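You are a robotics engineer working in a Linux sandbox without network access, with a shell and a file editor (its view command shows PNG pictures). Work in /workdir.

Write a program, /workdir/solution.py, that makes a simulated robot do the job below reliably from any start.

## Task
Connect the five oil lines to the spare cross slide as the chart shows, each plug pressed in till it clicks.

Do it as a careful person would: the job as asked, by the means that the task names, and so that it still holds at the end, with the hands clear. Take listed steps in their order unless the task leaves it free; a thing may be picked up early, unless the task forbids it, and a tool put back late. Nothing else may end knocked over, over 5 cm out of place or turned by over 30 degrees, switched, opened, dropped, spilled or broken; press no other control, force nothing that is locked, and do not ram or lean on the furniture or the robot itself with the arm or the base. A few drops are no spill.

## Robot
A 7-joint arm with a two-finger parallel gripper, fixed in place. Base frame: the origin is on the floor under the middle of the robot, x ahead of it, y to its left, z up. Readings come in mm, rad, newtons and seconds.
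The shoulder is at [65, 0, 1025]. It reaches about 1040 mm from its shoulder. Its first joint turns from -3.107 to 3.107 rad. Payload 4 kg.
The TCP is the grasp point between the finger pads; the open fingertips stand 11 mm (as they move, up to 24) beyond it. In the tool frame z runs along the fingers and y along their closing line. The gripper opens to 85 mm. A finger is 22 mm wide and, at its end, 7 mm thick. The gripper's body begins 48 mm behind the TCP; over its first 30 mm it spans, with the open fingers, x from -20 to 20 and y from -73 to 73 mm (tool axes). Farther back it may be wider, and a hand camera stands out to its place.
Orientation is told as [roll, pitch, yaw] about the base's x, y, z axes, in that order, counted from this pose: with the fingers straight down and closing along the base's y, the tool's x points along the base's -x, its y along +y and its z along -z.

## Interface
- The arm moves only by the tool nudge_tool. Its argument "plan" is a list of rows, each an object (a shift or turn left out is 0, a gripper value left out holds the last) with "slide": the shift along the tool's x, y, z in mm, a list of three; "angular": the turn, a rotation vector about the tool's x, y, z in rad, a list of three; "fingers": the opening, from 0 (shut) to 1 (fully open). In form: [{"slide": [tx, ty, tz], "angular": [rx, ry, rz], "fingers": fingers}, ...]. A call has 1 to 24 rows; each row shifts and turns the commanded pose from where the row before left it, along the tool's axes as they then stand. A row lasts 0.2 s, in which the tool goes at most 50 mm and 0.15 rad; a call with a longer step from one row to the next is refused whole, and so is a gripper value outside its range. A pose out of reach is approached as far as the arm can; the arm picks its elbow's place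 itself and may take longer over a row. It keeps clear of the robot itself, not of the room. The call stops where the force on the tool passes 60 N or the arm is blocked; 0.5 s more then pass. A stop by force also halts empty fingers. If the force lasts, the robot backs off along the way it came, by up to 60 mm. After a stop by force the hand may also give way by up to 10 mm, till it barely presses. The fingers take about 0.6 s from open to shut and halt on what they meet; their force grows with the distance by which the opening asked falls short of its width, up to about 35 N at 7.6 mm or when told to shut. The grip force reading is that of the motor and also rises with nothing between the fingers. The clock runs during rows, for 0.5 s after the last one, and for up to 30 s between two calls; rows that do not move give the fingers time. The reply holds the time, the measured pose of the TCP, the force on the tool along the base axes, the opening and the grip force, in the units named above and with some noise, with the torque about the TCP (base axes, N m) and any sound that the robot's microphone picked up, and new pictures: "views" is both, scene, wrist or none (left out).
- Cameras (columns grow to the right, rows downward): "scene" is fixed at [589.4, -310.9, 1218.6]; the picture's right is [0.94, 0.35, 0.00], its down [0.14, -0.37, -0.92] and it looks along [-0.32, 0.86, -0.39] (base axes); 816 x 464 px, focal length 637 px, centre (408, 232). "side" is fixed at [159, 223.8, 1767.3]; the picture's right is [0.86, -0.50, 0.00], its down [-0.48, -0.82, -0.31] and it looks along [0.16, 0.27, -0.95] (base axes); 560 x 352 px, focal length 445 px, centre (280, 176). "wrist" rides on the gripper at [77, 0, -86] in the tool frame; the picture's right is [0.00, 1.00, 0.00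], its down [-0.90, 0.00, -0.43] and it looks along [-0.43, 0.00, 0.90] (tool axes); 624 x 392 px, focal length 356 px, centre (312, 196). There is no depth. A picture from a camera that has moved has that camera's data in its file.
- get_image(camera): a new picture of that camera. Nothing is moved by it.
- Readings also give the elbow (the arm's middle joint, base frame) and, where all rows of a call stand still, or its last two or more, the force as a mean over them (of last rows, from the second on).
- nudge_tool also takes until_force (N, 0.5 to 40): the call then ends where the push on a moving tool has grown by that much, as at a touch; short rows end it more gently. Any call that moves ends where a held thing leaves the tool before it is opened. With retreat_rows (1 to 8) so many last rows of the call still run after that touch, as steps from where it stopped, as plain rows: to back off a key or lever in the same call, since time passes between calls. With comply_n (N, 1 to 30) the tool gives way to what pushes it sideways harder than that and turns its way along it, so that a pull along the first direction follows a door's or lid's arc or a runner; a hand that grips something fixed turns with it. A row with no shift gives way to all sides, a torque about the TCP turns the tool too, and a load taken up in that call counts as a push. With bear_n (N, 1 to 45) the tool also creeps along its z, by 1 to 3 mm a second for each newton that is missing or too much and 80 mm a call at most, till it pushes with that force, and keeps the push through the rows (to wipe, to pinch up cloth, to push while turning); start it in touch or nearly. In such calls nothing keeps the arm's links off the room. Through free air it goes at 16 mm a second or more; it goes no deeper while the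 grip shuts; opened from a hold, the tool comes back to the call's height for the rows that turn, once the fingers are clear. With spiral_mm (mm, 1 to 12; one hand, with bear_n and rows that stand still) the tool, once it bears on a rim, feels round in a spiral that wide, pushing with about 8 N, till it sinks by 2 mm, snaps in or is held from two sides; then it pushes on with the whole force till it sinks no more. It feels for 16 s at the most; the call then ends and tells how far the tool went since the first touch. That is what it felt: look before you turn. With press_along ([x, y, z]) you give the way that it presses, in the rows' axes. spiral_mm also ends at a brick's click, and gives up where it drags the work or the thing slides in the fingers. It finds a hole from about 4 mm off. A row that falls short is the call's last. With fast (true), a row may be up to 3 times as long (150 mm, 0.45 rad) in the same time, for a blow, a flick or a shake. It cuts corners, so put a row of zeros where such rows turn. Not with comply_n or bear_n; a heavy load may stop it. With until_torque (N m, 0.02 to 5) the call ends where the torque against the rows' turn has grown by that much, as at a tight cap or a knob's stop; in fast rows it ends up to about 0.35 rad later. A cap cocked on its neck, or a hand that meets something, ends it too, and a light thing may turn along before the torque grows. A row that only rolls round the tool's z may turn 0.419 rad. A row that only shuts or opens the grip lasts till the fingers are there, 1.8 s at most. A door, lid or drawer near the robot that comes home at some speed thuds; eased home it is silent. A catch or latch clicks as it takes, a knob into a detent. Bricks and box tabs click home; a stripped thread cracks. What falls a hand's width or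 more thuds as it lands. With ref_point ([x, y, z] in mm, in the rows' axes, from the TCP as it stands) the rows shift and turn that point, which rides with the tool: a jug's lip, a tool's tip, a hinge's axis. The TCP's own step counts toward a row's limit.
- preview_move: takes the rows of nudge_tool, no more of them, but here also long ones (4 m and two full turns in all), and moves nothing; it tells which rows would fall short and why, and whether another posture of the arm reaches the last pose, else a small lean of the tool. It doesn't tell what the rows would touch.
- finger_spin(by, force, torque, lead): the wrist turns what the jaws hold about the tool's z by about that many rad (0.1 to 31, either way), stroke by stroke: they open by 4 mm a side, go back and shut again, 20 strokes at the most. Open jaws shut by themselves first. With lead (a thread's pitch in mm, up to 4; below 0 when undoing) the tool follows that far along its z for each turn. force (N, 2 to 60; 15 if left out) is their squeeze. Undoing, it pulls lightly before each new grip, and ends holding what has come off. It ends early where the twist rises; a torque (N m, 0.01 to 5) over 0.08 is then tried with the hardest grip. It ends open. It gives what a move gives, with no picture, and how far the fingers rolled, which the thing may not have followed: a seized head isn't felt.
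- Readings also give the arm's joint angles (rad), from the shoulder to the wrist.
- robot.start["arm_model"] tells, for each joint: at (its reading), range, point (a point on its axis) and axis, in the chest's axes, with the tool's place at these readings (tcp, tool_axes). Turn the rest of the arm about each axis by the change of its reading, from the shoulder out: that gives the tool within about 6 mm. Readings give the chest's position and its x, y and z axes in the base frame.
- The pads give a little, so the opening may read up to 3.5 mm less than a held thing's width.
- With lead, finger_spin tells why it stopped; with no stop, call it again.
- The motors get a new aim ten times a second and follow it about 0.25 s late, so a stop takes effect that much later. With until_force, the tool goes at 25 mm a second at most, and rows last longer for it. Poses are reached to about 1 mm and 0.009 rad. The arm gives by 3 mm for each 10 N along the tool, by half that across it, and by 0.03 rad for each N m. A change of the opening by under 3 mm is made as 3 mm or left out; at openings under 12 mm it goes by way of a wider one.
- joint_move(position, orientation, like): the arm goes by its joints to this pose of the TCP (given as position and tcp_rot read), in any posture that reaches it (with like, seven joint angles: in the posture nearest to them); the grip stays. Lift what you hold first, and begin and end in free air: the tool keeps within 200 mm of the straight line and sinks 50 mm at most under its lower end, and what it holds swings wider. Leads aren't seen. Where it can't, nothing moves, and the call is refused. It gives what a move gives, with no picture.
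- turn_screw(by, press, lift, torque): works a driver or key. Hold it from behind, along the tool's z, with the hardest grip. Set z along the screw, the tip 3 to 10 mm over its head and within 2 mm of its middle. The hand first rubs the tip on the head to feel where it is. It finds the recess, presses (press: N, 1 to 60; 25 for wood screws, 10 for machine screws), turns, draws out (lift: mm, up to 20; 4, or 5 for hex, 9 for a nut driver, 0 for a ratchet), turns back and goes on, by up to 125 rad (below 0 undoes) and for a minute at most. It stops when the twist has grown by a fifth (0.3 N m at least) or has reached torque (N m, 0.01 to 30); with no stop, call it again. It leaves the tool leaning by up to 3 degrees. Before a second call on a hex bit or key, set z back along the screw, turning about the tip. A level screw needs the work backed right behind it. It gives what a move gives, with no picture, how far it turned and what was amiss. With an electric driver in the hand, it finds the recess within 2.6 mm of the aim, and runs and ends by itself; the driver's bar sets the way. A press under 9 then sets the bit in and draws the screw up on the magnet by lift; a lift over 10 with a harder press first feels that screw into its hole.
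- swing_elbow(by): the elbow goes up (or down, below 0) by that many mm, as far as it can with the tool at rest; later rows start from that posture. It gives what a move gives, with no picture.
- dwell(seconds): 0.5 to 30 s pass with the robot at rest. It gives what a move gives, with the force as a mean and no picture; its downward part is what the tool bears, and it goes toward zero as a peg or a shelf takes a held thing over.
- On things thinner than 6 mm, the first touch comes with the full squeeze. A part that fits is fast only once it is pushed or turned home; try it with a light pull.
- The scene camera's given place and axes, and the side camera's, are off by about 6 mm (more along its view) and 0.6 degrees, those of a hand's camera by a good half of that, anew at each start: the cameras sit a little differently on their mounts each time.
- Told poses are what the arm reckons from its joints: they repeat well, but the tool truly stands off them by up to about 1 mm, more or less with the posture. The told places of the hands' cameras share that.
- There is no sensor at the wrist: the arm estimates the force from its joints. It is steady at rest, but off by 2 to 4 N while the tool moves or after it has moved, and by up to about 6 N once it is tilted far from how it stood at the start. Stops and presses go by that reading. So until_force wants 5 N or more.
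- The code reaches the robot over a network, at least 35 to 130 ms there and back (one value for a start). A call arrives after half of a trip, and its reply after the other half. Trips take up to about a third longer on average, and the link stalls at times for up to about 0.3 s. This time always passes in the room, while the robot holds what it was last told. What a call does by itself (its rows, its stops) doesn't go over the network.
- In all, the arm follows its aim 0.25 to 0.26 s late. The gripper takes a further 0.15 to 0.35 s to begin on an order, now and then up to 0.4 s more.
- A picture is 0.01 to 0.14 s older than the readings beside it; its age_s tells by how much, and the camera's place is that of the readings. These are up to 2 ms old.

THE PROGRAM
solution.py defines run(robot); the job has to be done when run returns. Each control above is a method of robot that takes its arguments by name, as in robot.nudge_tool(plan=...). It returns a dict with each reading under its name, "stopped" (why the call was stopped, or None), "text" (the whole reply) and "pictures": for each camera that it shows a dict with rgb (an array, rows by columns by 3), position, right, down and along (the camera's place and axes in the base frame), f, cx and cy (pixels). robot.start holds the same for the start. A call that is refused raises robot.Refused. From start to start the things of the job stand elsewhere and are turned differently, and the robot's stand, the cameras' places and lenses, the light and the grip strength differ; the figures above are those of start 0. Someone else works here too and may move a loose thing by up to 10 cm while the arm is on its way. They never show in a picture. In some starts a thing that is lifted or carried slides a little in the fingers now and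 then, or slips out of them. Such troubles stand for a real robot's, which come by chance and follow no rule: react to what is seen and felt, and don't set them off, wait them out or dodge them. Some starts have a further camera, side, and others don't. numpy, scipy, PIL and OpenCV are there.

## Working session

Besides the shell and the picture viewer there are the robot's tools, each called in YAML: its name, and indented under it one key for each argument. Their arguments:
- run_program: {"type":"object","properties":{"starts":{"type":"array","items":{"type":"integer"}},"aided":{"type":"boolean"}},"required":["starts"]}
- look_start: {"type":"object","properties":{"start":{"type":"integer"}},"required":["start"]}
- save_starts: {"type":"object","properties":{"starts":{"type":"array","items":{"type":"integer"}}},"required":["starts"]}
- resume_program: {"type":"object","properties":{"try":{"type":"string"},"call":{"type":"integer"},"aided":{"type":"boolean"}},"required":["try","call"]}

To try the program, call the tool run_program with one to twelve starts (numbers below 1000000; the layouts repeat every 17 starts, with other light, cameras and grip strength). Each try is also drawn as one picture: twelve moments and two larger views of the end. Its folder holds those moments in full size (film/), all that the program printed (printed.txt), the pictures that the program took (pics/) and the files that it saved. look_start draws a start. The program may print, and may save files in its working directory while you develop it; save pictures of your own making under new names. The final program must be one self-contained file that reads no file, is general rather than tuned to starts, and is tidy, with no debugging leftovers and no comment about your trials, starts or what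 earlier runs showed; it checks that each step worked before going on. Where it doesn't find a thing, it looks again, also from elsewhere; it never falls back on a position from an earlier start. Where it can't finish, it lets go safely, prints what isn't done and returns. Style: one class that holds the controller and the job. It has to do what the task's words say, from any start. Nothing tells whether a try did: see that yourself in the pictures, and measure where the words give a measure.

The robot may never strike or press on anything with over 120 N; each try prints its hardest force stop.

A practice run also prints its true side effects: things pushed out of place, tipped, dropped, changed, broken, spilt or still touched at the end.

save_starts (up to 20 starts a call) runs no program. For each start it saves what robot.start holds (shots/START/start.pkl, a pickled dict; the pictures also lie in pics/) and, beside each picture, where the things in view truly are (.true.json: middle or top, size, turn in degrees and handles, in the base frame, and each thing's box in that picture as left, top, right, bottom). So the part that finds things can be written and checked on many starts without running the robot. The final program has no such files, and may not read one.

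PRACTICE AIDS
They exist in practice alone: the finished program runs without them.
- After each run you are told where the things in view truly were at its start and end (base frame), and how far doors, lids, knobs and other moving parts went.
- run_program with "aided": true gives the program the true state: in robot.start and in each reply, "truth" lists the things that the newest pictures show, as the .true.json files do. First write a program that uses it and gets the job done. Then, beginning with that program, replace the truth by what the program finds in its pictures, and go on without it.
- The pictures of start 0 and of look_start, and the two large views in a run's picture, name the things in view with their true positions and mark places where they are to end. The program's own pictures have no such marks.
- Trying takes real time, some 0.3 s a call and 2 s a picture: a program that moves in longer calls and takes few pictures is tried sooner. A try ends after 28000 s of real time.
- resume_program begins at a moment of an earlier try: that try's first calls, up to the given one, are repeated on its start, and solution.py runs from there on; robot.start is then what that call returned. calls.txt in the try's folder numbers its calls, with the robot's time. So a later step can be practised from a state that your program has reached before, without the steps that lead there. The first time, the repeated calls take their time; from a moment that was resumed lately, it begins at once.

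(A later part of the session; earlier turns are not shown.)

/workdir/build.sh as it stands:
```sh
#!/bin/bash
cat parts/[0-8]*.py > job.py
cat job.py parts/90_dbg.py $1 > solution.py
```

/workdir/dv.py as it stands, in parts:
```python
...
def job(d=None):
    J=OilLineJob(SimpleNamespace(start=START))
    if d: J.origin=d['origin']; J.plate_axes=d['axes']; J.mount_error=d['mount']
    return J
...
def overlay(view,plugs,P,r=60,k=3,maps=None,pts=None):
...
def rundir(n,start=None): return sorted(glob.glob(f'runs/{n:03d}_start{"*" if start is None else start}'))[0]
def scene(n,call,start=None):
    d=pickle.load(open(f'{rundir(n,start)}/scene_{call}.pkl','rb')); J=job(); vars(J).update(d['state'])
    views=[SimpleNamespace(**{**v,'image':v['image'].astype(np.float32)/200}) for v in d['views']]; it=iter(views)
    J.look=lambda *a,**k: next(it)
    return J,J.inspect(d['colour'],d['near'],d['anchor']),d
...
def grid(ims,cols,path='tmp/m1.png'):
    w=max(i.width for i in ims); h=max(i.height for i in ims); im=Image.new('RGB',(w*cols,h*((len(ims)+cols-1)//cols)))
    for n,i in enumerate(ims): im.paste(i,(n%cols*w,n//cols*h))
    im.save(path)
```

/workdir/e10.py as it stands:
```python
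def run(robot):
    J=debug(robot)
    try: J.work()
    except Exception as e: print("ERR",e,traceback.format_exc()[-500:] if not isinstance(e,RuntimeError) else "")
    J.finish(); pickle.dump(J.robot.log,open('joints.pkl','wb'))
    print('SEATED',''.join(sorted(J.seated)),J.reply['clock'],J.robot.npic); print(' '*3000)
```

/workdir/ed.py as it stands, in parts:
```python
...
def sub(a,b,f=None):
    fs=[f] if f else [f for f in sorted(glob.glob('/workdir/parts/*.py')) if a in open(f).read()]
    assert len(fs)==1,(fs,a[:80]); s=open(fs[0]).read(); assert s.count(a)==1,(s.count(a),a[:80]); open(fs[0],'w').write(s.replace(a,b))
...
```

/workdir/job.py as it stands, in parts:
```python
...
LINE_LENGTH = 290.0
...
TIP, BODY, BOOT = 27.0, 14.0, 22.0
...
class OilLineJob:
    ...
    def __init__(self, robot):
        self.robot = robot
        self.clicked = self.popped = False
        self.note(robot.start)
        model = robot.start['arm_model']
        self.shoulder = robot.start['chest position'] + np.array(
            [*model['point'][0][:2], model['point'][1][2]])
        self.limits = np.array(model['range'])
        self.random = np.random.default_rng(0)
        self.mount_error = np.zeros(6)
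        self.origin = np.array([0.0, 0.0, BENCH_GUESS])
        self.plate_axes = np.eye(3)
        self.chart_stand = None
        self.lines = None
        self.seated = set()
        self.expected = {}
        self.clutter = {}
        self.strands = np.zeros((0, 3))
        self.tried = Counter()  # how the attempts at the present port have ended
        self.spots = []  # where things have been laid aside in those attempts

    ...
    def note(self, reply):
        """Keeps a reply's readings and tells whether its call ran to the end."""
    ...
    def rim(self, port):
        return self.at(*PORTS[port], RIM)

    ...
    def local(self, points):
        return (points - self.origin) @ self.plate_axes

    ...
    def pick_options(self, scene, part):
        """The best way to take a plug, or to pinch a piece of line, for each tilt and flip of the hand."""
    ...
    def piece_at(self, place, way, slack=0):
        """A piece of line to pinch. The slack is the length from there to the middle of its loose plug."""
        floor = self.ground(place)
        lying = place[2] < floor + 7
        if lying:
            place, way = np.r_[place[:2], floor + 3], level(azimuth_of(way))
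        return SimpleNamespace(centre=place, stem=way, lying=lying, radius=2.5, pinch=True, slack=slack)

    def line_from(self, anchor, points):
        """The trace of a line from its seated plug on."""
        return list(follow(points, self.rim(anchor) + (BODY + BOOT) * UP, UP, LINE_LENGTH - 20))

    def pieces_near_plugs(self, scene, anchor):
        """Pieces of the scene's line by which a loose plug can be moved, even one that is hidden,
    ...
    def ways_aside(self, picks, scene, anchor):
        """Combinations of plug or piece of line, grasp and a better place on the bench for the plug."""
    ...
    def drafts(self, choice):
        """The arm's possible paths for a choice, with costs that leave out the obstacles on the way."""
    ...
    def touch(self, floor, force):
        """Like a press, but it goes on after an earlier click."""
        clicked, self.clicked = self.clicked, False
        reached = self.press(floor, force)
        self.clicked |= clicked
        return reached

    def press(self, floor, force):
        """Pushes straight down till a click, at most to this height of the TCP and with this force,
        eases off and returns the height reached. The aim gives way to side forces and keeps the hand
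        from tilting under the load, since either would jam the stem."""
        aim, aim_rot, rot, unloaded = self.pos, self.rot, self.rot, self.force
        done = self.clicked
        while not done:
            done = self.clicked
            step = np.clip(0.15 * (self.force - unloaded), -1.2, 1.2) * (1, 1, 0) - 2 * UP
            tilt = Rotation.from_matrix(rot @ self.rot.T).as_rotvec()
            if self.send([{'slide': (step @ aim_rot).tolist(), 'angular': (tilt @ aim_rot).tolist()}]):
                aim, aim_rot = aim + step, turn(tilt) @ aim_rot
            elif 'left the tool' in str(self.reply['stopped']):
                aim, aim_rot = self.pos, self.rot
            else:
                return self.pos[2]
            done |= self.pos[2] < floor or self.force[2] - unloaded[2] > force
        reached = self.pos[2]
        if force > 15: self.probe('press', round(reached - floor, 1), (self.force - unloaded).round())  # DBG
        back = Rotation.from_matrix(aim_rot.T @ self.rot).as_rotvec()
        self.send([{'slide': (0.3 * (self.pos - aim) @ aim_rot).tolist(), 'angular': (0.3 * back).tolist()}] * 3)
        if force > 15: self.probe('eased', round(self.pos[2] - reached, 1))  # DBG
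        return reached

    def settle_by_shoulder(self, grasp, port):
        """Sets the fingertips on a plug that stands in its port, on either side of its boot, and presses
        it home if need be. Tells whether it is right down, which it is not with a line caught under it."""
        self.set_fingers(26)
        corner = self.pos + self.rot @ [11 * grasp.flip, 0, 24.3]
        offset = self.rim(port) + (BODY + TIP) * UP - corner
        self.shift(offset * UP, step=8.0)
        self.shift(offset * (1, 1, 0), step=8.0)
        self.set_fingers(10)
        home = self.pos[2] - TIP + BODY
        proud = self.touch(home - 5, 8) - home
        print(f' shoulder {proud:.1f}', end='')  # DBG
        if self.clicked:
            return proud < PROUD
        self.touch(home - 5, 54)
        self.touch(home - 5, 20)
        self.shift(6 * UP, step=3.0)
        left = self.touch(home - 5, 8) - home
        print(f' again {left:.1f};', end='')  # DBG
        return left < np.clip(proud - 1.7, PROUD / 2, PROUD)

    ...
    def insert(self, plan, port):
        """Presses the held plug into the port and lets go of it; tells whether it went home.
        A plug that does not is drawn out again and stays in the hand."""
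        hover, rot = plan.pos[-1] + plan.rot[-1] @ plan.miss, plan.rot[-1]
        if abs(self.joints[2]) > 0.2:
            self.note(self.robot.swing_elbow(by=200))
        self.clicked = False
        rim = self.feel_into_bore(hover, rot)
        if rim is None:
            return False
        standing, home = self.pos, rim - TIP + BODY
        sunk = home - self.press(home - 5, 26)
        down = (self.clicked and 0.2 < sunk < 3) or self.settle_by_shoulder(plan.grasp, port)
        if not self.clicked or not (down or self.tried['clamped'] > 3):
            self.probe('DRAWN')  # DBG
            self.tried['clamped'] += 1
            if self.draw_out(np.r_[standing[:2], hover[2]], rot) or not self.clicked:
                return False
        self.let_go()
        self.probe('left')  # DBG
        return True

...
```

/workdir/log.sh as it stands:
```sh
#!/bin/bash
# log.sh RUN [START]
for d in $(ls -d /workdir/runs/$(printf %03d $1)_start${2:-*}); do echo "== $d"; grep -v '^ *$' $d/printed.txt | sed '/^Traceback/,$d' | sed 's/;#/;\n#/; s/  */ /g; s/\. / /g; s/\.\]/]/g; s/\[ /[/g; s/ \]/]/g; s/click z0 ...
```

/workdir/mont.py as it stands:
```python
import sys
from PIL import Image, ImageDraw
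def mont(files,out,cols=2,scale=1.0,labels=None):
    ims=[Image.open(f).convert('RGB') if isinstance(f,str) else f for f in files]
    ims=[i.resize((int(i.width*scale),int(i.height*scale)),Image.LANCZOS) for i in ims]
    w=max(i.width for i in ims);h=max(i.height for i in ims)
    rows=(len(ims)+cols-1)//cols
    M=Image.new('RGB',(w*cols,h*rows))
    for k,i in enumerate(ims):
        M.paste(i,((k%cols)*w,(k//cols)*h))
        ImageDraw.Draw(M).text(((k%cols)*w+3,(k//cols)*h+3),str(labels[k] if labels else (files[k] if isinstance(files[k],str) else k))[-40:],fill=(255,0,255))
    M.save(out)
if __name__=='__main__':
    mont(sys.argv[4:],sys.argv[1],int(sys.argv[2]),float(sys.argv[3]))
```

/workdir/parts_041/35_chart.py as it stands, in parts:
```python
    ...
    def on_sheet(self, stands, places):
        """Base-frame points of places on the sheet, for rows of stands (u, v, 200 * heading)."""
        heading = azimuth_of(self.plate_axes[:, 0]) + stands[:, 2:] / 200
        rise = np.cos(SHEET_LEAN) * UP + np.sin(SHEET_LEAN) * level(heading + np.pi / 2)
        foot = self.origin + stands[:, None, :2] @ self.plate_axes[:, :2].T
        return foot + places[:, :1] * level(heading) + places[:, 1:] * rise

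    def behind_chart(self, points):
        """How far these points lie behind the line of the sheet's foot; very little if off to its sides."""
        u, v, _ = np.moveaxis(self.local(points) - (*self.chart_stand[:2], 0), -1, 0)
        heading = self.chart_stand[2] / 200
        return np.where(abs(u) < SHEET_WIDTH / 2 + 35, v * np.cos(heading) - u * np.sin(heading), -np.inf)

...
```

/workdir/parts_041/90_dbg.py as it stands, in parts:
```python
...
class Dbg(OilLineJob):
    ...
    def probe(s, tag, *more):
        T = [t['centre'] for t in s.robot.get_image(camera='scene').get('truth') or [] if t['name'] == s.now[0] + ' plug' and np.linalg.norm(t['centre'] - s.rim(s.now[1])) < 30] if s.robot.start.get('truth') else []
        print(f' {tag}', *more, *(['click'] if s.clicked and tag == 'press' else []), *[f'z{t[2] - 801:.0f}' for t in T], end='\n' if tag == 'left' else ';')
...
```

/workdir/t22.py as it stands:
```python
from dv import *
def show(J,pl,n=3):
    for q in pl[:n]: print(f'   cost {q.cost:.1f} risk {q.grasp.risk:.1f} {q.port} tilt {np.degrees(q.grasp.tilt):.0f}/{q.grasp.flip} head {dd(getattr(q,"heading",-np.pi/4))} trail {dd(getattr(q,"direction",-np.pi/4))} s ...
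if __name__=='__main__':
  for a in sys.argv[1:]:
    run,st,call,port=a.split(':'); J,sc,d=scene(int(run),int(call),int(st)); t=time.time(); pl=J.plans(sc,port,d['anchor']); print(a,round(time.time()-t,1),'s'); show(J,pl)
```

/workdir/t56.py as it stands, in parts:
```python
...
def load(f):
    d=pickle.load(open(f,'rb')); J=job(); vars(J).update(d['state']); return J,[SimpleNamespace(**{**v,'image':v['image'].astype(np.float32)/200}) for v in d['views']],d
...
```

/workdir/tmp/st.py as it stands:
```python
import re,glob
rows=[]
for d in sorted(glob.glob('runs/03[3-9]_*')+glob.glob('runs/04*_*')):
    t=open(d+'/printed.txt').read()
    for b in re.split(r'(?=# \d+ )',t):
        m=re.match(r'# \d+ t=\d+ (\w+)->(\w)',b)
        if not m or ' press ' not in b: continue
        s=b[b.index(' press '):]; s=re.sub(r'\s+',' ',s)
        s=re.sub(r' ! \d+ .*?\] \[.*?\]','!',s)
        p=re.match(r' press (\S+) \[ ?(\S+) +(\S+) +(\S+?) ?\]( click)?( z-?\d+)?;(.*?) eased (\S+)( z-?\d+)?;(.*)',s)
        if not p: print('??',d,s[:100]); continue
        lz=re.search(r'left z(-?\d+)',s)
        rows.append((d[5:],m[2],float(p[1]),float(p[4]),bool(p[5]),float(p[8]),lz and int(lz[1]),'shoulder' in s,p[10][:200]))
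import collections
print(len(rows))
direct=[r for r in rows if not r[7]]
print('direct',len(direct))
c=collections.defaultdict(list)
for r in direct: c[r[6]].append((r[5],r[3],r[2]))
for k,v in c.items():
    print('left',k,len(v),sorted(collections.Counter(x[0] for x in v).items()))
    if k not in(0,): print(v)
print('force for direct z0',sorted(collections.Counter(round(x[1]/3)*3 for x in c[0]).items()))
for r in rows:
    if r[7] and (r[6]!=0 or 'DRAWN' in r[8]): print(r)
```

```bash
cd /workdir && cat >> tmp/st.py <<'E'
print()
g=[]
for r in rows:
    if r[7] and r[6]==0 and 'DRAWN' not in r[8]:
        m=re.search(r'shoulder ([-\d.]+)(.*?press \S+ \[.*?(\S+?) ?\].*? eased ([-\d.]+).*?again ([-\d.]+))?',r[8])
        g.append((r[4],r[5],m[1],m[3],m[4],m[5]))
print(len(g)); 
print('first eased',sorted(collections.Counter(x[1] for x in g).items()))
print('clicked first:',[(x[1],x[2]) for x in g if x[0]])
print('second eased',sorted(collections.Counter(x[4] for x in g if x[4]).items()))
print('again',sorted(float(x[5]) for x in g if x[5]))
E
python tmp/st.py | tail -6; W=400 ./log.sh 41 168 | grep -A8 'white->\|->2' | tail -40
```

```text
122
first eased [(-0.6, 1), (-0.5, 1), (-0.4, 1), (-0.3, 2), (-0.2, 10), (-0.1, 44), (0.0, 58), (0.1, 4), (0.3, 1)]
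clicked first: [(0.0, '-1.7'), (-0.1, '0.3'), (0.0, '-0.1'), (0.0, '-1.0'), (-0.1, '0.2'), (0.0, '-2.1'), (0.1, '-1.9'), (-0.1, '-0.9'), (0.0, '-1.4'), (0.0, '-1.7'), (-0.1, '-1.0'), (0.0, '-0.9'), (-0.1, '1.1'), (0.0, '-1.5'), (0.0, '-1.6'), (-0.1, '-1.1'), (0.0, '-2.3'), (0.0, '1.0'), (0.0, '0.3'), (0.1, '0.2'), (-0.1, '-1.4'), (0.0, '0.3'), (0.0, '0.6'), (0.0, '0.0'), (0.0, '-1.8'), (-0.1, '0.1'), (-0.1, '-2.1'), (0.0, '-1.0'), (0.0, '-0.7'), (0.0, '-0.9'), (0.0, '-2.4'), (0.0, '1.0'), (0.0, '1.1'), (0.0, '-0.4'), (-0.1, '-0.2'), (-0.1, '0.4'), (0.0, '-0.6'), (0.0, '-1.0'), (-0.1, '-0.7'), (-0.1, '2.0'), (-0.1, '0.1'), (-0.1, '-1.3'), (0.0, '1.0'), (0.0, '-1.9'), (0.0, '-1.0'), (-0.1, '0.6'), (0.0, '-0.1'), (0.0, '-0.7'), (0.0, '-1.3'), (-0.1, '0.8'), (-0.1, '-0.3'), (-0.1, '-1.2'), (-0.2, '0.4'), (0.0, '-1.2'), (0.0, '0.7'), (0.0, '-1.5'), (0.0, '-0.2'), (0.0, '0.0'), (-0.1, '-2.9'), (-0.1, '-2.0'), (0.0, '-2.5'), (0.0, '-3.0'), (0.0, '-2.2'), (-0.1, '-1.9'), (0.0, '-2.5'), (-0.1, '-1.3'), (0.0, '-0.8'), (0.0, '-1.7'), (-0.1, '-1.0'), (0.0, '-2.2'), (-0.1, '-2.0'), (0.0, '-2.2'), (0.0, '0.6'), (0.1, '0.4'), (0.0, '-1.4'), (0.0, '-0.1'), (-0.1, '0.5'), (0.0, '0.8'), (0.1, '-0.5'), (-0.1, '0.3'), (0.0, '0.1'), (-0.1, '-0.6'), (0.0, '-0.1'), (-0.1, '1.7'), (-0.2, '0.8'), (0.0, '-1.7'), (0.3, '-1.7'), (0.0, '-2.2'), (-0.2, '-2.0'), (-0.1, '-0.3')]
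second eased [('0.0', 3), ('0.1', 7), ('0.2', 12), ('0.3', 7), ('0.4', 3)]
again [-2.6, -2.6, -2.2, -2.0, -1.8, -1.8, -1.7, -1.7, -1.6, -1.6, -1.3, -1.3, -1.1, -1.1, -1.1, -1.1, -1.0, -0.7, -0.5, -0.4, -0.1, 0.0, 0.0, 0.2, 0.2, 0.2, 0.3, 0.5, 0.9, 0.9, 1.1, 1.8]
# 403 t=605 white->5
 414 saw [-297 208 8] h109 d-0 s0.90 [-260 222 8] h110 d-0 s0.90 true [-297 210 8] [-260 225 8]
 423 pick ok #0 cost 7.6 risk 0.7 tilt 65/1 head -45 trail 30 spin -155 top 467 open 18.5
 tilt 1 rim 1.0 taps 7.0 at [-0.1 0.7] press 4.0 [1 -1 19] click z0; eased 0.0 z0; left z0
# 475 t=731 white->C
 485 saw [264 135 10] h26 d8 s0.90 true [266 135 9] [72 -1 61]
 493 pick ok #0 cost 4.4 risk 0.1 tilt 45/1 head 180 trail -48 spin 154 top 294 open 18.5
 swing [1.1 1 -0.3 1.3 0.9 1.4 0.7]
 tilt 2 rim 0.6 taps 7.3 at [0 -0.6] press 4.0 [-0 -2 14] click z0; eased -0.2 z0; left z0
# 543 t=861 red->B
 552 saw [359 145 8] h54 d0 s0.78 [331 162 8] h56 d-0 s0.78 true [332 164 8] [361 146 8]
 again [0 -0 0] 0.53
 560 pick ok #0 cost 7.8 risk 1.4 tilt 45/-1 head -105 trail 165 spin -161 top 352 open 18.5
--
# 762 t=1338 blue->2
 770 saw [-262 224 8] h155 d-0 s0.84 true [-95 80 61] [-263 225 8]
 778 pick ok #0 cost 4.6 risk 0.4 tilt 45/1 head 165 trail 126 spin 10 top 141 open 18.5
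 swing [1.4 0.7 0.3 1.4 0.1 1.1 0.8]
 swing [1.5 0.9 0.2 1.3 0.4 1.5 0.6]
 tilt 0 rim 0.8 taps 6.6 at [0.2 -0.6] press 4.0 [-4 0 26] click z0; eased 0.3 z0; left z2
 swing [1.6 0.1 0.3 2.3 0.8 0.5 -1]
# 830 t=1449 red->1
 838 saw [-178 49 8] h-176 d0 s0.81 true [-52 130 61] [-180 49 9]
```

```bash
cd /workdir && W=300 ./log.sh 41 167 | sed -n '/red->B/,$p' | head -70
```

```text
# 681 t=1242 red->B
 691 saw [369 104 8] h85 d0 s0.81 [330 109 8] h84 d-0 s0.80 true [330 111 7] [369 107 7]
 again [0 0.2 0] 0.55
 699 pick ok #0 cost 8.1 risk 0.7 tilt 45/-1 head -105 trail -180 spin 171 top 332 open 18.5
 ! 703 nudge_tool SHORT [265.5, 742.0, 1072.5] [1.7, 0.0, 1.5] [0.8 1 -1.5 1.2 -1.6 -1 3.1]
 ! 704 nudge_tool SHORT [264.9, 742.7, 1072.5] [1.2, 0.5, 1.0] [0.8 1.1 -1.6 1.2 -1.5 -1.1 3.1]
 ! 705 nudge_tool SHORT [281.2, 724.8, 1062.2] [1.5, -1.2, 1.1] [0.7 1.1 -1.5 1.3 -1.5 -1.1 3.1]
# 723 t=1372 red->B
 733 saw true [-308 142 8] [-389 99 7]
 749 saw true [-308 142 8] [-389 99 7]
 761 saw true [-308 142 8] [-389 99 7]
 771 saw true [-308 142 8] [-389 99 7]
 783 saw [-387 102 8] h-107 d-0 s0.85 [-310 141 8] h19 d0 s0.83 true [-308 142 8] [-389 99 7]
 swing [1.8 0.9 0.3 0.6 0.7 1.4 -1.4]
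 swing [1.8 1.3 0.1 0.7 1 1.2 -1.9]
 794 pick ok #0 cost 8.6 risk 0.2 ASIDE PINCH 92 [-331 175 26]>[-330 20 9] tilt 125/1 head 0 trail -130 spin -11 top 147 open 2.5
# 813 t=1567 red->B
 823 saw [-413 64 8] h-152 d0 s0.85 [-308 25 8] h-12 d0 s0.84 true [-306 24 8] [-416 63 7]
 831 pick ok #0 cost 8.7 risk 0.8 ASIDE PINCH 77 [-321 57 20]>[-410 100 9] tilt 45/1 head 0 trail 154 spin -25 top 132 open 2.5
# 847 t=1662 red->B
 857 saw [-442 77 8] h-154 d0 s0.85 [-396 64 8] h-72 d0 s0.82 true [-396 61 8] [-444 76 7]
 swing [1.7 0.8 0.2 1.5 0.4 0.3 -0.8]
 swing [1.7 0.9 0.2 1.4 0.4 0.3 -0.8]
 867 pick ok #0 cost 10.0 risk 0.2 ASIDE PINCH 0 [-396 64 8]>[-250 100 9] tilt 125/1 head 0 trail 14 spin 86 top 55 open 18.5
 swing [1.6 1 0.2 1.3 0.3 0.2 -0.8]
# 886 t=1762 red->B
 896 saw [-252 97 8] h40 d0 s0.83 true [-251 99 7] [-425 75 7]
 again [0.3 0.4 0] 0.58
 905 pick ok #0 cost 9.5 risk 1.6 tilt 45/-1 head -105 trail -180 spin -145 top 318 open 18.5
 swing [1.4 0.8 0.3 1.8 -1.4 -0.2 0.8]
 tilt 0 rim -0.3 taps 1.7 0.0 7.7 at [0.8 0.3] press 3.3 [-1 -1 19] click z0; eased 0.1 z0; left z0
# 985 t=1911 blue->A
 993 saw [-188 -1 8] h90 d0 s0.80 [-228 1 8] h90 d0 s0.79 true [-228 3 7] [-188 2 7]
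 again [0.4 0.3 0] 0.58
 1002 pick ok #0 cost 5.5 risk 1.4 tilt 45/-1 head -90 trail -180 spin -180 top 332 open 18.5
 swing [1.4 0.7 0.3 2 -0.4 -0.3 -0]
 tilt 1 rim -0.1 taps 1.6 0.3 7.5 at [0.7 0.9] press 3.8 [-2 -2 18] click z0; eased -0.1 z0; left z0
# 1077 t=2043 blue->2
 1087 saw [-263 105 8] h-155 d0 s0.88 true [-95 80 60] [-266 105 7]
 1094 pick ok #0 cost 9.1 risk 0.8 ASIDE PINCH 0 [-263 105 8]>[-240 80 9] tilt 65/1 head 0 trail 140 spin -36 top 56 open 16.0
 line near socket white 27 [-4.8 -1.5 11.8]
# 1099 CLEAR 2 of white
 1115 pick ok #0 cost 3.4 risk 1.0 ASIDE PINCH 0 [-17 31 66]>[-59 17 58] tilt 85/-1 head 0 trail 0 spin 0 top 88 open 3.2
 ! 1119 nudge_tool stopped in row 3: the force on the tool changed by as much as was aske [338.4, 488.2, 843.5] [4.3, 0.2, 2.2] 
 HOOKED [-86 0 103] [4.3 0.2 2.2]
# 1132 t=2192 blue->2
 1142 saw [-240 76 8] h-147 d-0 s0.87 true [-95 80 60] [-243 75 8]
 1151 pick ok #0 cost 8.4 risk 1.3 tilt 85/-1 head -120 trail 126 spin 27 top 138 open 18.5
 swing [1.8 0.9 0.3 1.9 1.6 1 -2.9]
 swing [1.2 1.3 -0.5 2 2 1.9 -3.1]
 tilt 2 rim 0.9 taps 6.7 at [1 0.4] press 4.2 [-0 -1 18] click z0; eased 0.0 z0; ! 1193 nudge_tool SHORT [337.5, 443.3, 805.4] [-0.3, 1.2, 0.8] [1.2 1.4 -0.5 2 2.1 2.1 -3.1]
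 left z0
# 1206 t=2317 red->1
 1216 saw [-165 191 8] h-178 d0 s0.85 true [-52 130 60] [-168 192 7]
 NO PLAN
# 1226 t=2364 red->1
 1236 saw [-165 192 8] h-178 d0 s0.87 true [-52 130 60] [-168 192 7]
 NO PLAN
# 1246 t=2414 red->1
 1256 saw [-165 192 8] h-179 d0 s0.88 true [-52 130 60] [-168 192 7]
 NO PLAN
# 1266 t=2464 red->1
 1276 saw [-165 191 8] h-179 d0 s0.87 true [-52 130 60] [-168 192 7]
 NO PLAN
# 1286 t=2513 red->1
 1296 saw [-165 192 8] h-179 d0 s0.88 true [-52 130 60] [-168 192 7]
 NO PLAN
# 1306 t=2562 red->1
 1316 saw [-165 192 8] h-178 d0 s0.87 true [-52 130 60] [-168 192 7]
 NO PLAN
```

```bash
cd /workdir && W=330 ./log.sh 41 167 | sed -n '/white->5/,/red->B/p' | head -40;  W=330 ./log.sh 41 156 | sed -n '/white->5/,/red->B/p' | head -40; ls runs/041_start168 | head -60 | tr '\n' ' '; ls runs/041_start168/film
```

```text
# 320 t=548 white->5
 330 saw [-279 144 8] h92 d0 s0.91 [-314 146 8] h91 d-0 s0.90 true [-314 148 7] [-280 146 7]
 again [0.2 -0 0] 0.61
 339 pick ok #0 cost 5.9 risk 1.2 tilt 45/-1 head -60 trail 30 spin -152 top 340 open 18.5
 swing [0.2 0.7 -0.3 2.1 1.2 -0.5 -0.4]
 tilt 0 rim 0.1 taps 6.5 at [0.9 0.3] press 4.0 [-1 -0 14] click z0; eased -0.1 z0; left z0
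# 394 t=690 white->C
 404 saw [177 97 16] h-15 d29 s0.88 true [179 97 13] [72 -0 60]
 412 pick ok #0 cost 4.2 risk 0.0 tilt 65/1 head -165 trail -48 spin 211 top 244 open 18.0
 tilt 1 rim 0.4 taps 7.2 at [-0.9 -0.1] press 5.3 [-2 -2 28] z1; eased 0.4 z2; shoulder 4.6 press 8.4 [-2 -4 27] click z2; eased 1.6 z3; press 8.3 [-2 -3 22] z2; eased -0.3 z2; again 4.2; DRAWN z3; ! 504 nudge_tool pop [436.7, 494.6, 831.8] [-0.3, 1.7, 2.4] 
 line near socket yellow 220 [-0.3 -4 31.1]
# 514 CLEAR C of yellow
 532 pick ok #0 cost 2.1 risk 1.1 ASIDE PINCH 0 [-10 96 110]>[-13 51 102] tilt 65/-1 head 0 trail 0 spin 0 top 131 open 2.5
 line near socket yellow 99 [0.6 -7.3 9.6]
# 537 CLEAR C of yellow
 557 pick ok #0 cost 3.9 risk 0.9 ASIDE PINCH 0 [-15 78 100]>[-19 131 92] tilt 125/1 head 0 trail 0 spin 0 top 125 open 2.0
# 573 t=1056 white->C
 585 saw [163 98 15] h40 d30 s0.70 true [164 99 13] [72 -0 60]
 593 pick ok #0 cost 6.7 risk 0.6 tilt 65/1 head -165 trail -48 spin 156 top 244 open 18.5
 tilt 4 rim -0.6 taps 0.4 0.2 7.5 at [2 -0.3] press 3.6 [-1 -2 26] click z0; eased 0.5 z0; left z2
EMPTY set() TRUE 1:None B:None 2:None A:None 3:0 E:0 4:0 D:0 5:0 C:2
# 681 t=1242 red->B
# 435 t=747 white->5
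 445 saw [-278 59 8] h85 d0 s0.90 [-318 63 8] h84 d-0 s0.89 true [-318 66 8] [-278 61 8]
 again [0.3 0.1 0] 0.61
 454 pick ok #0 cost 6.1 risk 0.8 tilt 45/-1 head -45 trail 15 spin -130 top 338 open 18.3
 swing [-0.1 0.8 -0.6 2.1 -1.3 0.4 2.5]
 tilt 3 rim 0.6 taps 5.3 at [-1.1 0.1] press 2.6 [-0 -2 22] click z0; eased 0.0 z0; left z0
 line near socket yellow 43 [-0.9 1.8 2.1]
# 500 CLEAR C of yellow
 516 pick ok #0 cost 8.0 risk 7.4 ASIDE PINCH 0 [-1 82 52]>[-14 109 46] tilt 125/-1 head 0 trail 0 spin 0 top 82 open 6.6
 ! 517 nudge_tool stopped in row 2: the held thing left the tool; the commanded pose is [416.6, 465.8, 821.6] [1.6, -1.6, -1.0] 
# 529 t=919 white->C
 539 saw [296 90 10] h9 d14 s0.85 true [298 89 10] [72 -0 61]
 547 pick ok #0 cost 4.8 risk 1.0 tilt 55/1 head 180 trail -48 spin 171 top 244 open 16.0
 tilt 4 rim -0.2 taps 0.6 0.2 6.4 at [3.1 -0.6] press 9.4 [-1 -2 28] z5; eased -0.4 z5; shoulder 4.2 press 4.8 [-4 -2 35] click z1; eased 1.6 z3; press 5.0 [-1 -3 21] z2; eased 0.3 z2; again 1.4; left z3
# 666 t=1103 red->B
calls.txt film film.png final.pkl joints.pkl pics printed.txt scene_229.pkl scene_31.pkl scene_349.pkl scene_414.pkl scene_485.pkl scene_552.pkl scene_590.pkl scene_659.pkl scene_696.pkl scene_770.pkl scene_838.pkl scene_870.pkl scene_97.pkl sock_219.pkl sock_337.pkl sock_403.pkl sock_475.pkl sock_543.pkl sock_581.pkl sock_651.pkl sock_686.pkl sock_762.pkl sock_830.pkl sock_860.pkl solution.py state_211.pkl state_219.pkl state_23.pkl state_331.pkl state_337.pkl state_397.pkl state_403.pkl state_466.pkl state_475.pkl state_534.pkl state_543.pkl state_571.pkl state_581.pkl state_643.pkl state_651.pkl state_676.pkl state_686.pkl state_754.pkl state_762.pkl state_822.pkl state_830.pkl state_85.pkl state_852.pkl state_860.pkl 00_0s.png
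01_112s.png
02_224s.png
03_397s.png
04_580s.png
05_761s.png
06_943s.png
07_1150s.png
08_1304s.png
09_1424s.png
10_1595s.png
11_1641s.png
```

```bash
cd /workdir && cat t61.py t51.py; cat > tmp/v.py <<'E'
from dv import *
ims=[]
for run,st,call,port in ((41,168,762,'2'),(41,167,573,'C'),(41,156,529,'C')):
    d=pickle.load(open(f'{rundir(run,st)}/sock_{call}.pkl','rb')); J=job(); vars(J).update(d['state'])
    for v in d['views']:
        v=SimpleNamespace(**{**v,'image':v['image'].astype(np.float32)/200})
        ims.append(overlay(v,[],J.rim(port),r=80,k=2.2,pts=[J.rim(port)]))
grid(ims,3)
E
PYTHONPATH=. python tmp/v.py
```

```text
from dv import *
from t22 import show
ims=[]
for a in sys.argv[1:]:
    run,st,call=a.split(':')[:3]; d=pickle.load(open(f'{rundir(int(run),int(st))}/sock_{call}.pkl','rb')); J=job(); vars(J).update(d['state']); port=d['port']
    views=[SimpleNamespace(**{**v,'image':v['image'].astype(np.float32)/200}) for v in d['views']]; J.look_round=lambda t:views
    f=J.line_on_socket(port,d['colour'],a.count(':')>2); print(a,port,f and (f[0].colour,J.local(f[1]).round(),(f[2]@J.plate_axes).round(1)))
    if f:
        pl=J.safest(J.ways_off_socket(f[0],port,*f[1:])); show(J,pl)
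        ims+=[overlay(v,[],J.rim(port),70,1.5,pts=[f[1]]+[s[1] for k in (1,-1) for s in follow(f[0].loose[f[0].colour],f[1],k*f[2],60)]) for v in views]
if ims: grid(ims,6)
from dv import *
"""views of scenes: run:start:call[:view]"""
ims=[]
for a in sys.argv[1:]:
    x=list(map(int,a.split(':'))); run,st,call=x[:3]; f=f'{rundir(run,st)}/scene_{call}.pkl'
    d=pickle.load(open(f if os.path.exists(f) else f.replace('scene_','sock_'),'rb'))
    for i in (x[3:] or (0,1,2)):
        im=Image.fromarray(u8(d['views'][i]['image']/200.)).crop((92,0,532,330)); ims.append(im)
grid(ims,3)Traceback (most recent call last):
  File "/workdir/tmp/v.py", line 1, in <module>
    from dv import *
  File "/workdir/dv.py", line 4, in <module>
    exec(open('job.py').read())
    ~~~~^^^^^^^^^^^^^^^^^^^^^^^
  File "<string>", line 6, in <module>
ModuleNotFoundError: No module named 'cv2'
```

View /workdir/tmp/m1.png

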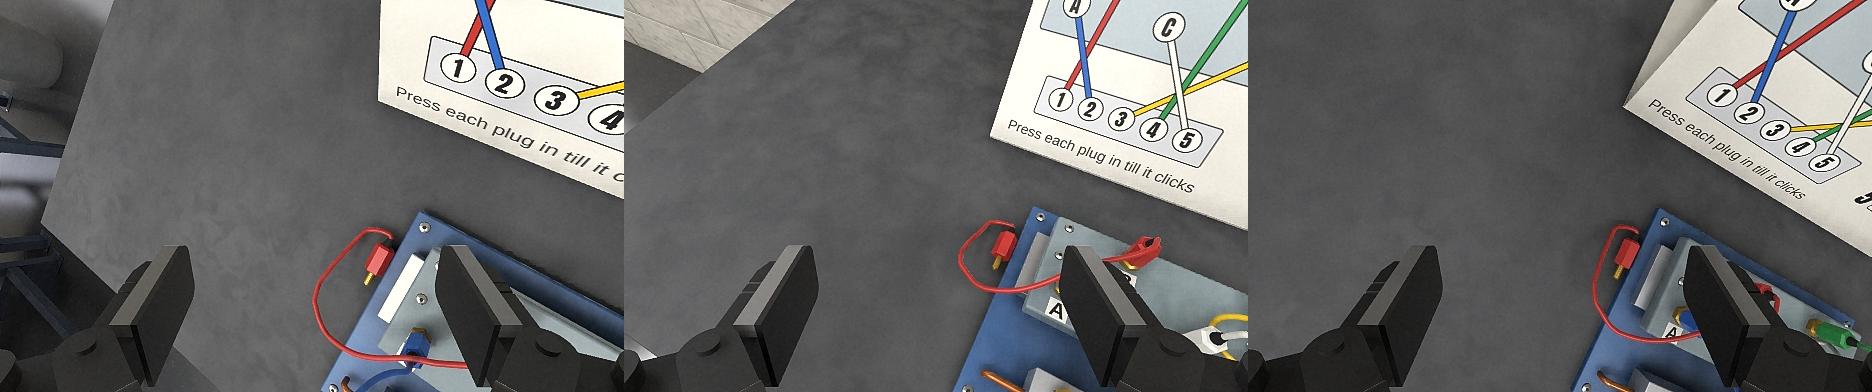

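```bash
cd /workdir && echo $PYTHONPATH; cp tmp/v.py t75.py && python t75.py
```

```text
(no output)
```

View /workdir/tmp/m1.png

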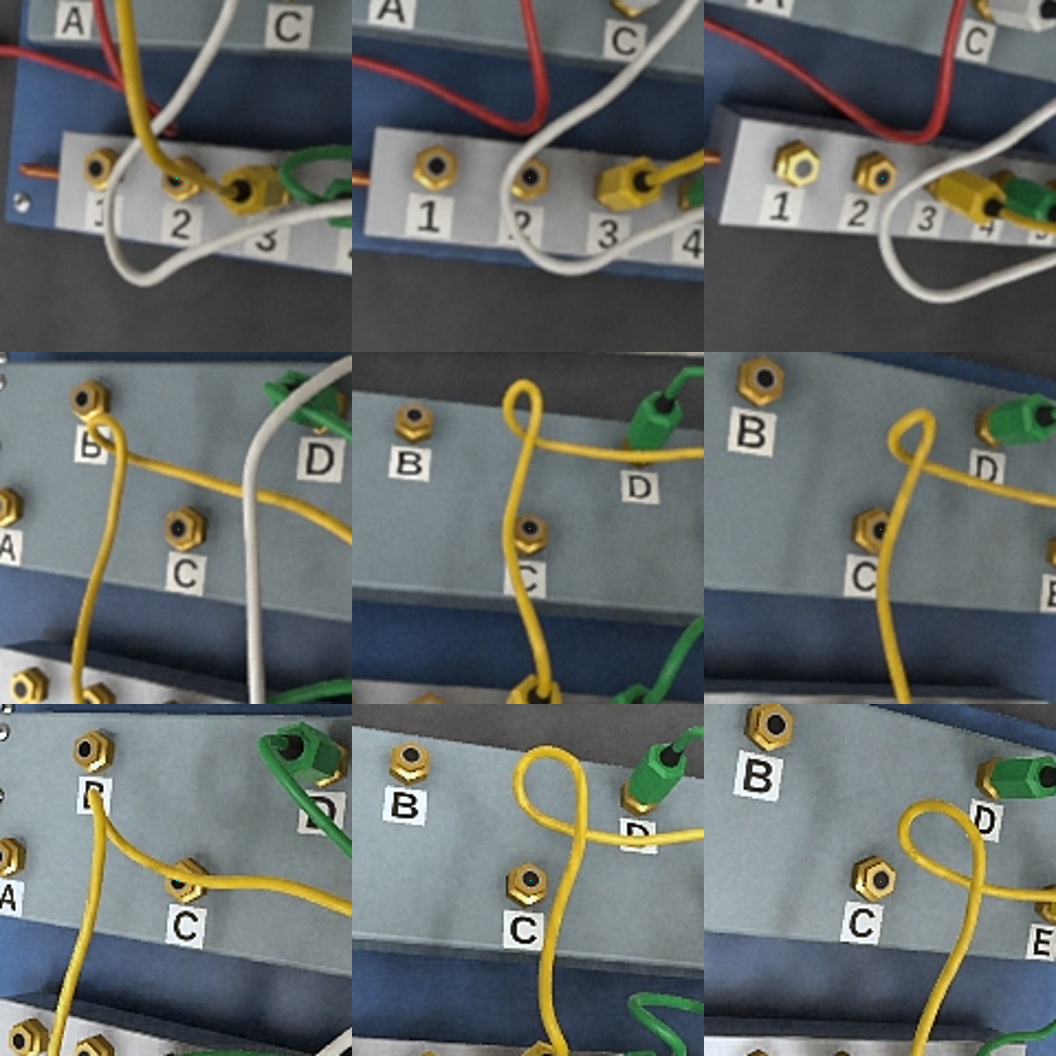

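```bash
cd /workdir && cat ed.py && cat > tmp/e.py <<'E'
from ed import *
sub("""        self.clicked = self.popped = False
        self.note(robot.start)""","""        self.clicked = self.popped = False
        self.rebound = 0  # how far the tool came back up after the last press
        self.note(robot.start)""")
sub("""        aim, aim_rot, rot, unloaded = self.pos, self.rot, self.rot, self.force
        done = self.clicked
""","""        aim, aim_rot, rot, unloaded = self.pos, self.rot, self.rot, self.force
        done, self.rebound = self.clicked, 0
""")
sub("""        if force > 15: self.probe('eased', round(self.pos[2] - reached, 1))  # DBG
""","""        self.rebound = self.pos[2] - reached
        if force > 15: self.probe('eased', round(self.pos[2] - reached, 2))  # DBG
""")
sub("""        self.touch(home - 5, 54)
        self.touch(home - 5, 20)
""","""        self.touch(home - 5, 54)
        if self.rebound > 0.7:
            return False
        self.touch(home - 5, 20)
""")
sub("""        A plug that does not is drawn out again and stays in the hand.""","""        One that does not, or that rebounds on a line caught under it, is drawn out and stays in the hand.""")
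sub("""        down = (self.clicked and 0.2 < sunk < 3) or self.settle_by_shoulder(plan.grasp, port)
""","""        sprung = self.clicked and self.rebound > 0.22
        down = not sprung and ((self.clicked and 0.2 < sunk < 3) or self.settle_by_shoulder(plan.grasp, port))
""")
E
python tmp/e.py && ./build.sh e10.py && python t22.py 41:167:1216:1 && python t51.py 41:167:1216
```

```text
import glob
def sub(a,b,f=None):
    fs=[f] if f else [f for f in sorted(glob.glob('/workdir/parts/*.py')) if a in open(f).read()]
    assert len(fs)==1,(fs,a[:80]); s=open(fs[0]).read(); assert s.count(a)==1,(s.count(a),a[:80]); open(fs[0],'w').write(s.replace(a,b))
def method(name,text):
    """replace a whole method (with decorator) or function"""
    import re
    for f in sorted(glob.glob('/workdir/parts/[0-8]*.py')):
        s=open(f).read(); m=re.search(r'^(    @staticmethod\n)?( *)def '+name+r'\(.*\n(?:(?:\2 +.*)?\n)*',s,re.M)
        if m:
            old=m.group(0); tail=old[len(old.rstrip('\n')):]
            open(f,'w').write(s.replace(old,text.strip('\n')+tail if text.strip() else '')); return
    raise KeyError(name)
41:167:1216:1 6.2 s
```

View /workdir/tmp/m1.png

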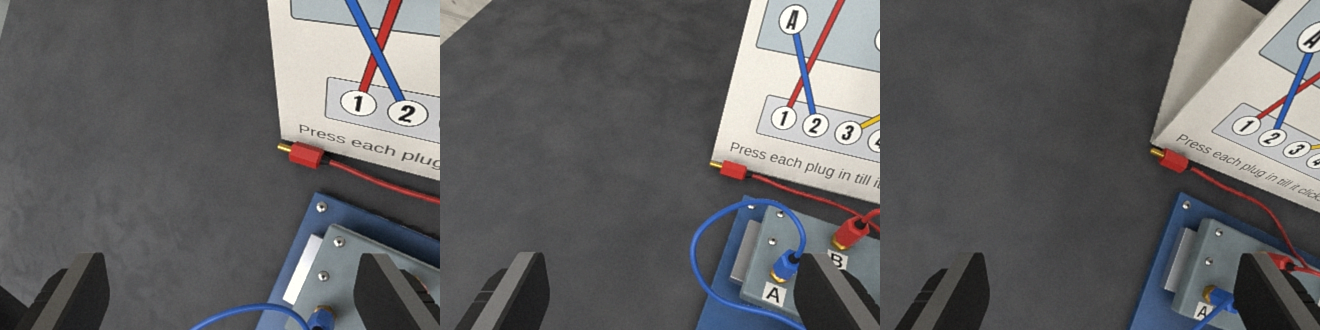

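```bash
cd /workdir && cat > t76.py <<'E'
from dv import *
from t22 import show
run,st,call,port=sys.argv[1].split(':'); J,sc,d=scene(int(run),int(call),int(st)); anchor=d['anchor']
foot,right,top=J.on_sheet(J.chart_stand[None],np.array([[0,0],[1,0],[0,1]]))[0]; print('foot',J.local(foot).round(),(right-foot)@J.plate_axes, J.tried)
for p in sc.plugs: print('plug',J.local(p.centre),J.behind_chart(p.centre[None]),[(round(np.degrees(g.tilt)),g.flip,round(g.risk,1)) for _,g in J.pick_options(sc,p)])
P=J.pieces_near_plugs(sc,anchor)
for p in P: print('piece',round(p.slack),J.local(p.centre).round(),p.lying,[(round(np.degrees(g.tilt)),g.flip,round(g.risk,1)) for _,g in J.pick_options(sc,p)])
for dist,place,way in J.line_from(anchor,sc.loose[sc.colour])[1::2]:
    p=J.piece_at(place,way,LINE_LENGTH+BOOT-dist); print('anch',round(p.slack),J.local(p.centre).round(),p.lying,[(round(np.degrees(g.tilt)),g.flip,round(g.risk,1)) for _,g in J.pick_options(sc,p)])
pin=[k for p in P for k in J.pick_options(sc,p)]
ch=sorted(J.ways_aside(pin,sc,anchor),key=lambda c:c.cost); print([round(c.cost,1) for c in ch[:10]])
dr=sorted([x for c in ch[:60] for x in J.drafts(c)],key=lambda c:c.cost); show(J,dr,5)
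E
python t76.py 41:167:1216:1; cat parts/35_chart.py
```

```text
foot [ 16. 215.   0.] [1.   0.09 0.  ] Counter()
plug [-164.76  190.93    8.  ] [-8.06] []
piece 38 [-127.  194.    3.] True []
piece 54 [-112.  193.    3.] True []
piece 69 [-96. 192.   3.] True []
piece 85 [-80. 193.   3.] True []
piece 101 [-65. 194.   3.] True []
piece 116 [-49. 195.   3.] True []
piece 132 [-34. 194.   3.] True []
piece 147 [-19. 190.   3.] True [(85, -1, np.float64(9.3))]
piece 0 [-165.  191.    8.] True []
[np.float64(23.6), np.float64(23.6), np.float64(24.1), np.float64(24.1), np.float64(25.9), np.float64(25.9), np.float64(27.6), np.float64(27.6), np.float64(29.2), np.float64(29.2)]
   cost 32.5 risk 9.3 None tilt 85/-1 head 0 trail -165 spin 83 top 278 147.2924189755144 True [-19. 190.   3.] [-176.   97.    9.]
   cost 32.5 risk 9.3 None tilt 85/-1 head 0 trail -165 spin 83 top 278 147.2924189755144 True [-19. 190.   3.] [-176.   97.    9.]
   cost 32.9 risk 9.3 None tilt 85/-1 head 0 trail -165 spin 83 top 278 147.2924189755144 True [-19. 190.   3.] [-176.   97.    9.]
   cost 32.9 risk 9.3 None tilt 85/-1 head 0 trail -165 spin 83 top 278 147.2924189755144 True [-19. 190.   3.] [-176.   97.    9.]
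   cost 33.8 risk 9.3 None tilt 85/-1 head 0 trail -165 spin 83 top 278 147.2924189755144 True [-19. 190.   3.] [-176.   97.    9.]
    # ---------------------------------------------------------------- chart

    def on_sheet(self, stands, places):
        """Base-frame points of places on the sheet, for rows of stands (u, v, 200 * heading)."""
        heading = azimuth_of(self.plate_axes[:, 0]) + stands[:, 2:] / 200
        rise = np.cos(SHEET_LEAN) * UP + np.sin(SHEET_LEAN) * level(heading + np.pi / 2)
        foot = self.origin + stands[:, None, :2] @ self.plate_axes[:, :2].T
        return foot + places[:, :1] * level(heading) + places[:, 1:] * rise

    def behind_chart(self, points):
        """How far these points lie behind the line of the sheet's foot; very little if off to its sides."""
        u, v, _ = np.moveaxis(self.local(points) - (*self.chart_stand[:2], 0), -1, 0)
        heading = self.chart_stand[2] / 200
        return np.where(abs(u) < SHEET_WIDTH / 2 + 35, v * np.cos(heading) - u * np.sin(heading), -np.inf)

    def find_sheet(self, view):
        """The stand at which the sheet's outline best fits a bright area, and how well."""
        pale = view.image.min(2)
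        pale = cv2.GaussianBlur(cv2.morphologyEx(pale, cv2.MORPH_CLOSE, np.ones((9, 9), np.uint8)), (0, 0), 1)
        across, up = np.linspace(-0.45, 0.45, 8) * SHEET_WIDTH, np.linspace(0.05, 0.95, 6) * SHEET_HEIGHT
        outline = np.array([(x, y, 0, n) for x in across for y, n in ((0, 1), (SHEET_HEIGHT, -1))]
                           + [(-n * SHEET_WIDTH / 2, y, n, 0) for y in up for n in (-1, 1)])

        def contrast(stands, gap):
            inside, outside = (
                sample(pale, project(view, self.on_sheet(stands, outline[:, :2] + step * outline[:, 2:])))
                for step in (gap, -gap))
            return ((outside > 0) * np.clip((inside - outside) / (inside + 0.05), -0.2, 0.5)).mean(1) * 2

        stands = np.mgrid[-300:300:14.0, 130:480:14.0, -130:131:13.0].reshape(3, -1).T
        stand = stands[np.argmax(contrast(stands, 14))]
        return self.climb(lambda x: contrast(x, 2) + contrast(x, 5), stand, 6.0)

    def read_diagram(self, view, stand):
        """Each colour's two ports, as the diagram's strokes join them; None if they are unclear."""
        pairs = [a + b for a in '12345' for b in 'ABCDE']
        strokes = np.array([np.linspace(DIAGRAM[a], DIAGRAM[b], 20)[3:-3] for a, b in pairs])
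        pixels = project(view, self.on_sheet(stand[None], strokes.reshape(-1, 2))).reshape(25, -1, 2)
        lines = {}
        for colour in ('red', 'blue', 'yellow', 'green'):
            paint = cv2.dilate(self.paint(view, colour, 500), np.ones((3, 3), np.uint8))
            cover = sample(paint, pixels).mean(1)
            if cover.max() < 0.45 or np.sort(cover)[-2] > 0.8 * cover.max():
                return None
            lines[colour] = pairs[np.argmax(cover)]
        lines['white'] = ''.join(port for port in PORTS if port not in ''.join(lines.values()))
        return lines if len(lines['white']) == 2 else None

    def read_chart(self):
        """Finds the chart behind the slide and reads which line joins which ports."""
        for u, v, outward in ((0, 240, 0.3), (0, 280, 0.5), (-150, 260, 0.4), (150, 260, 0.4)):
            view = self.look(self.at(u, v, 60), 580, outward=outward)
            stand, contrast = self.find_sheet(view)
            self.lines = self.read_diagram(view, stand) if contrast > 0.7 else None
            if self.lines:
                self.chart_stand = stand
                return
        raise RuntimeError('the chart could not be read')
```

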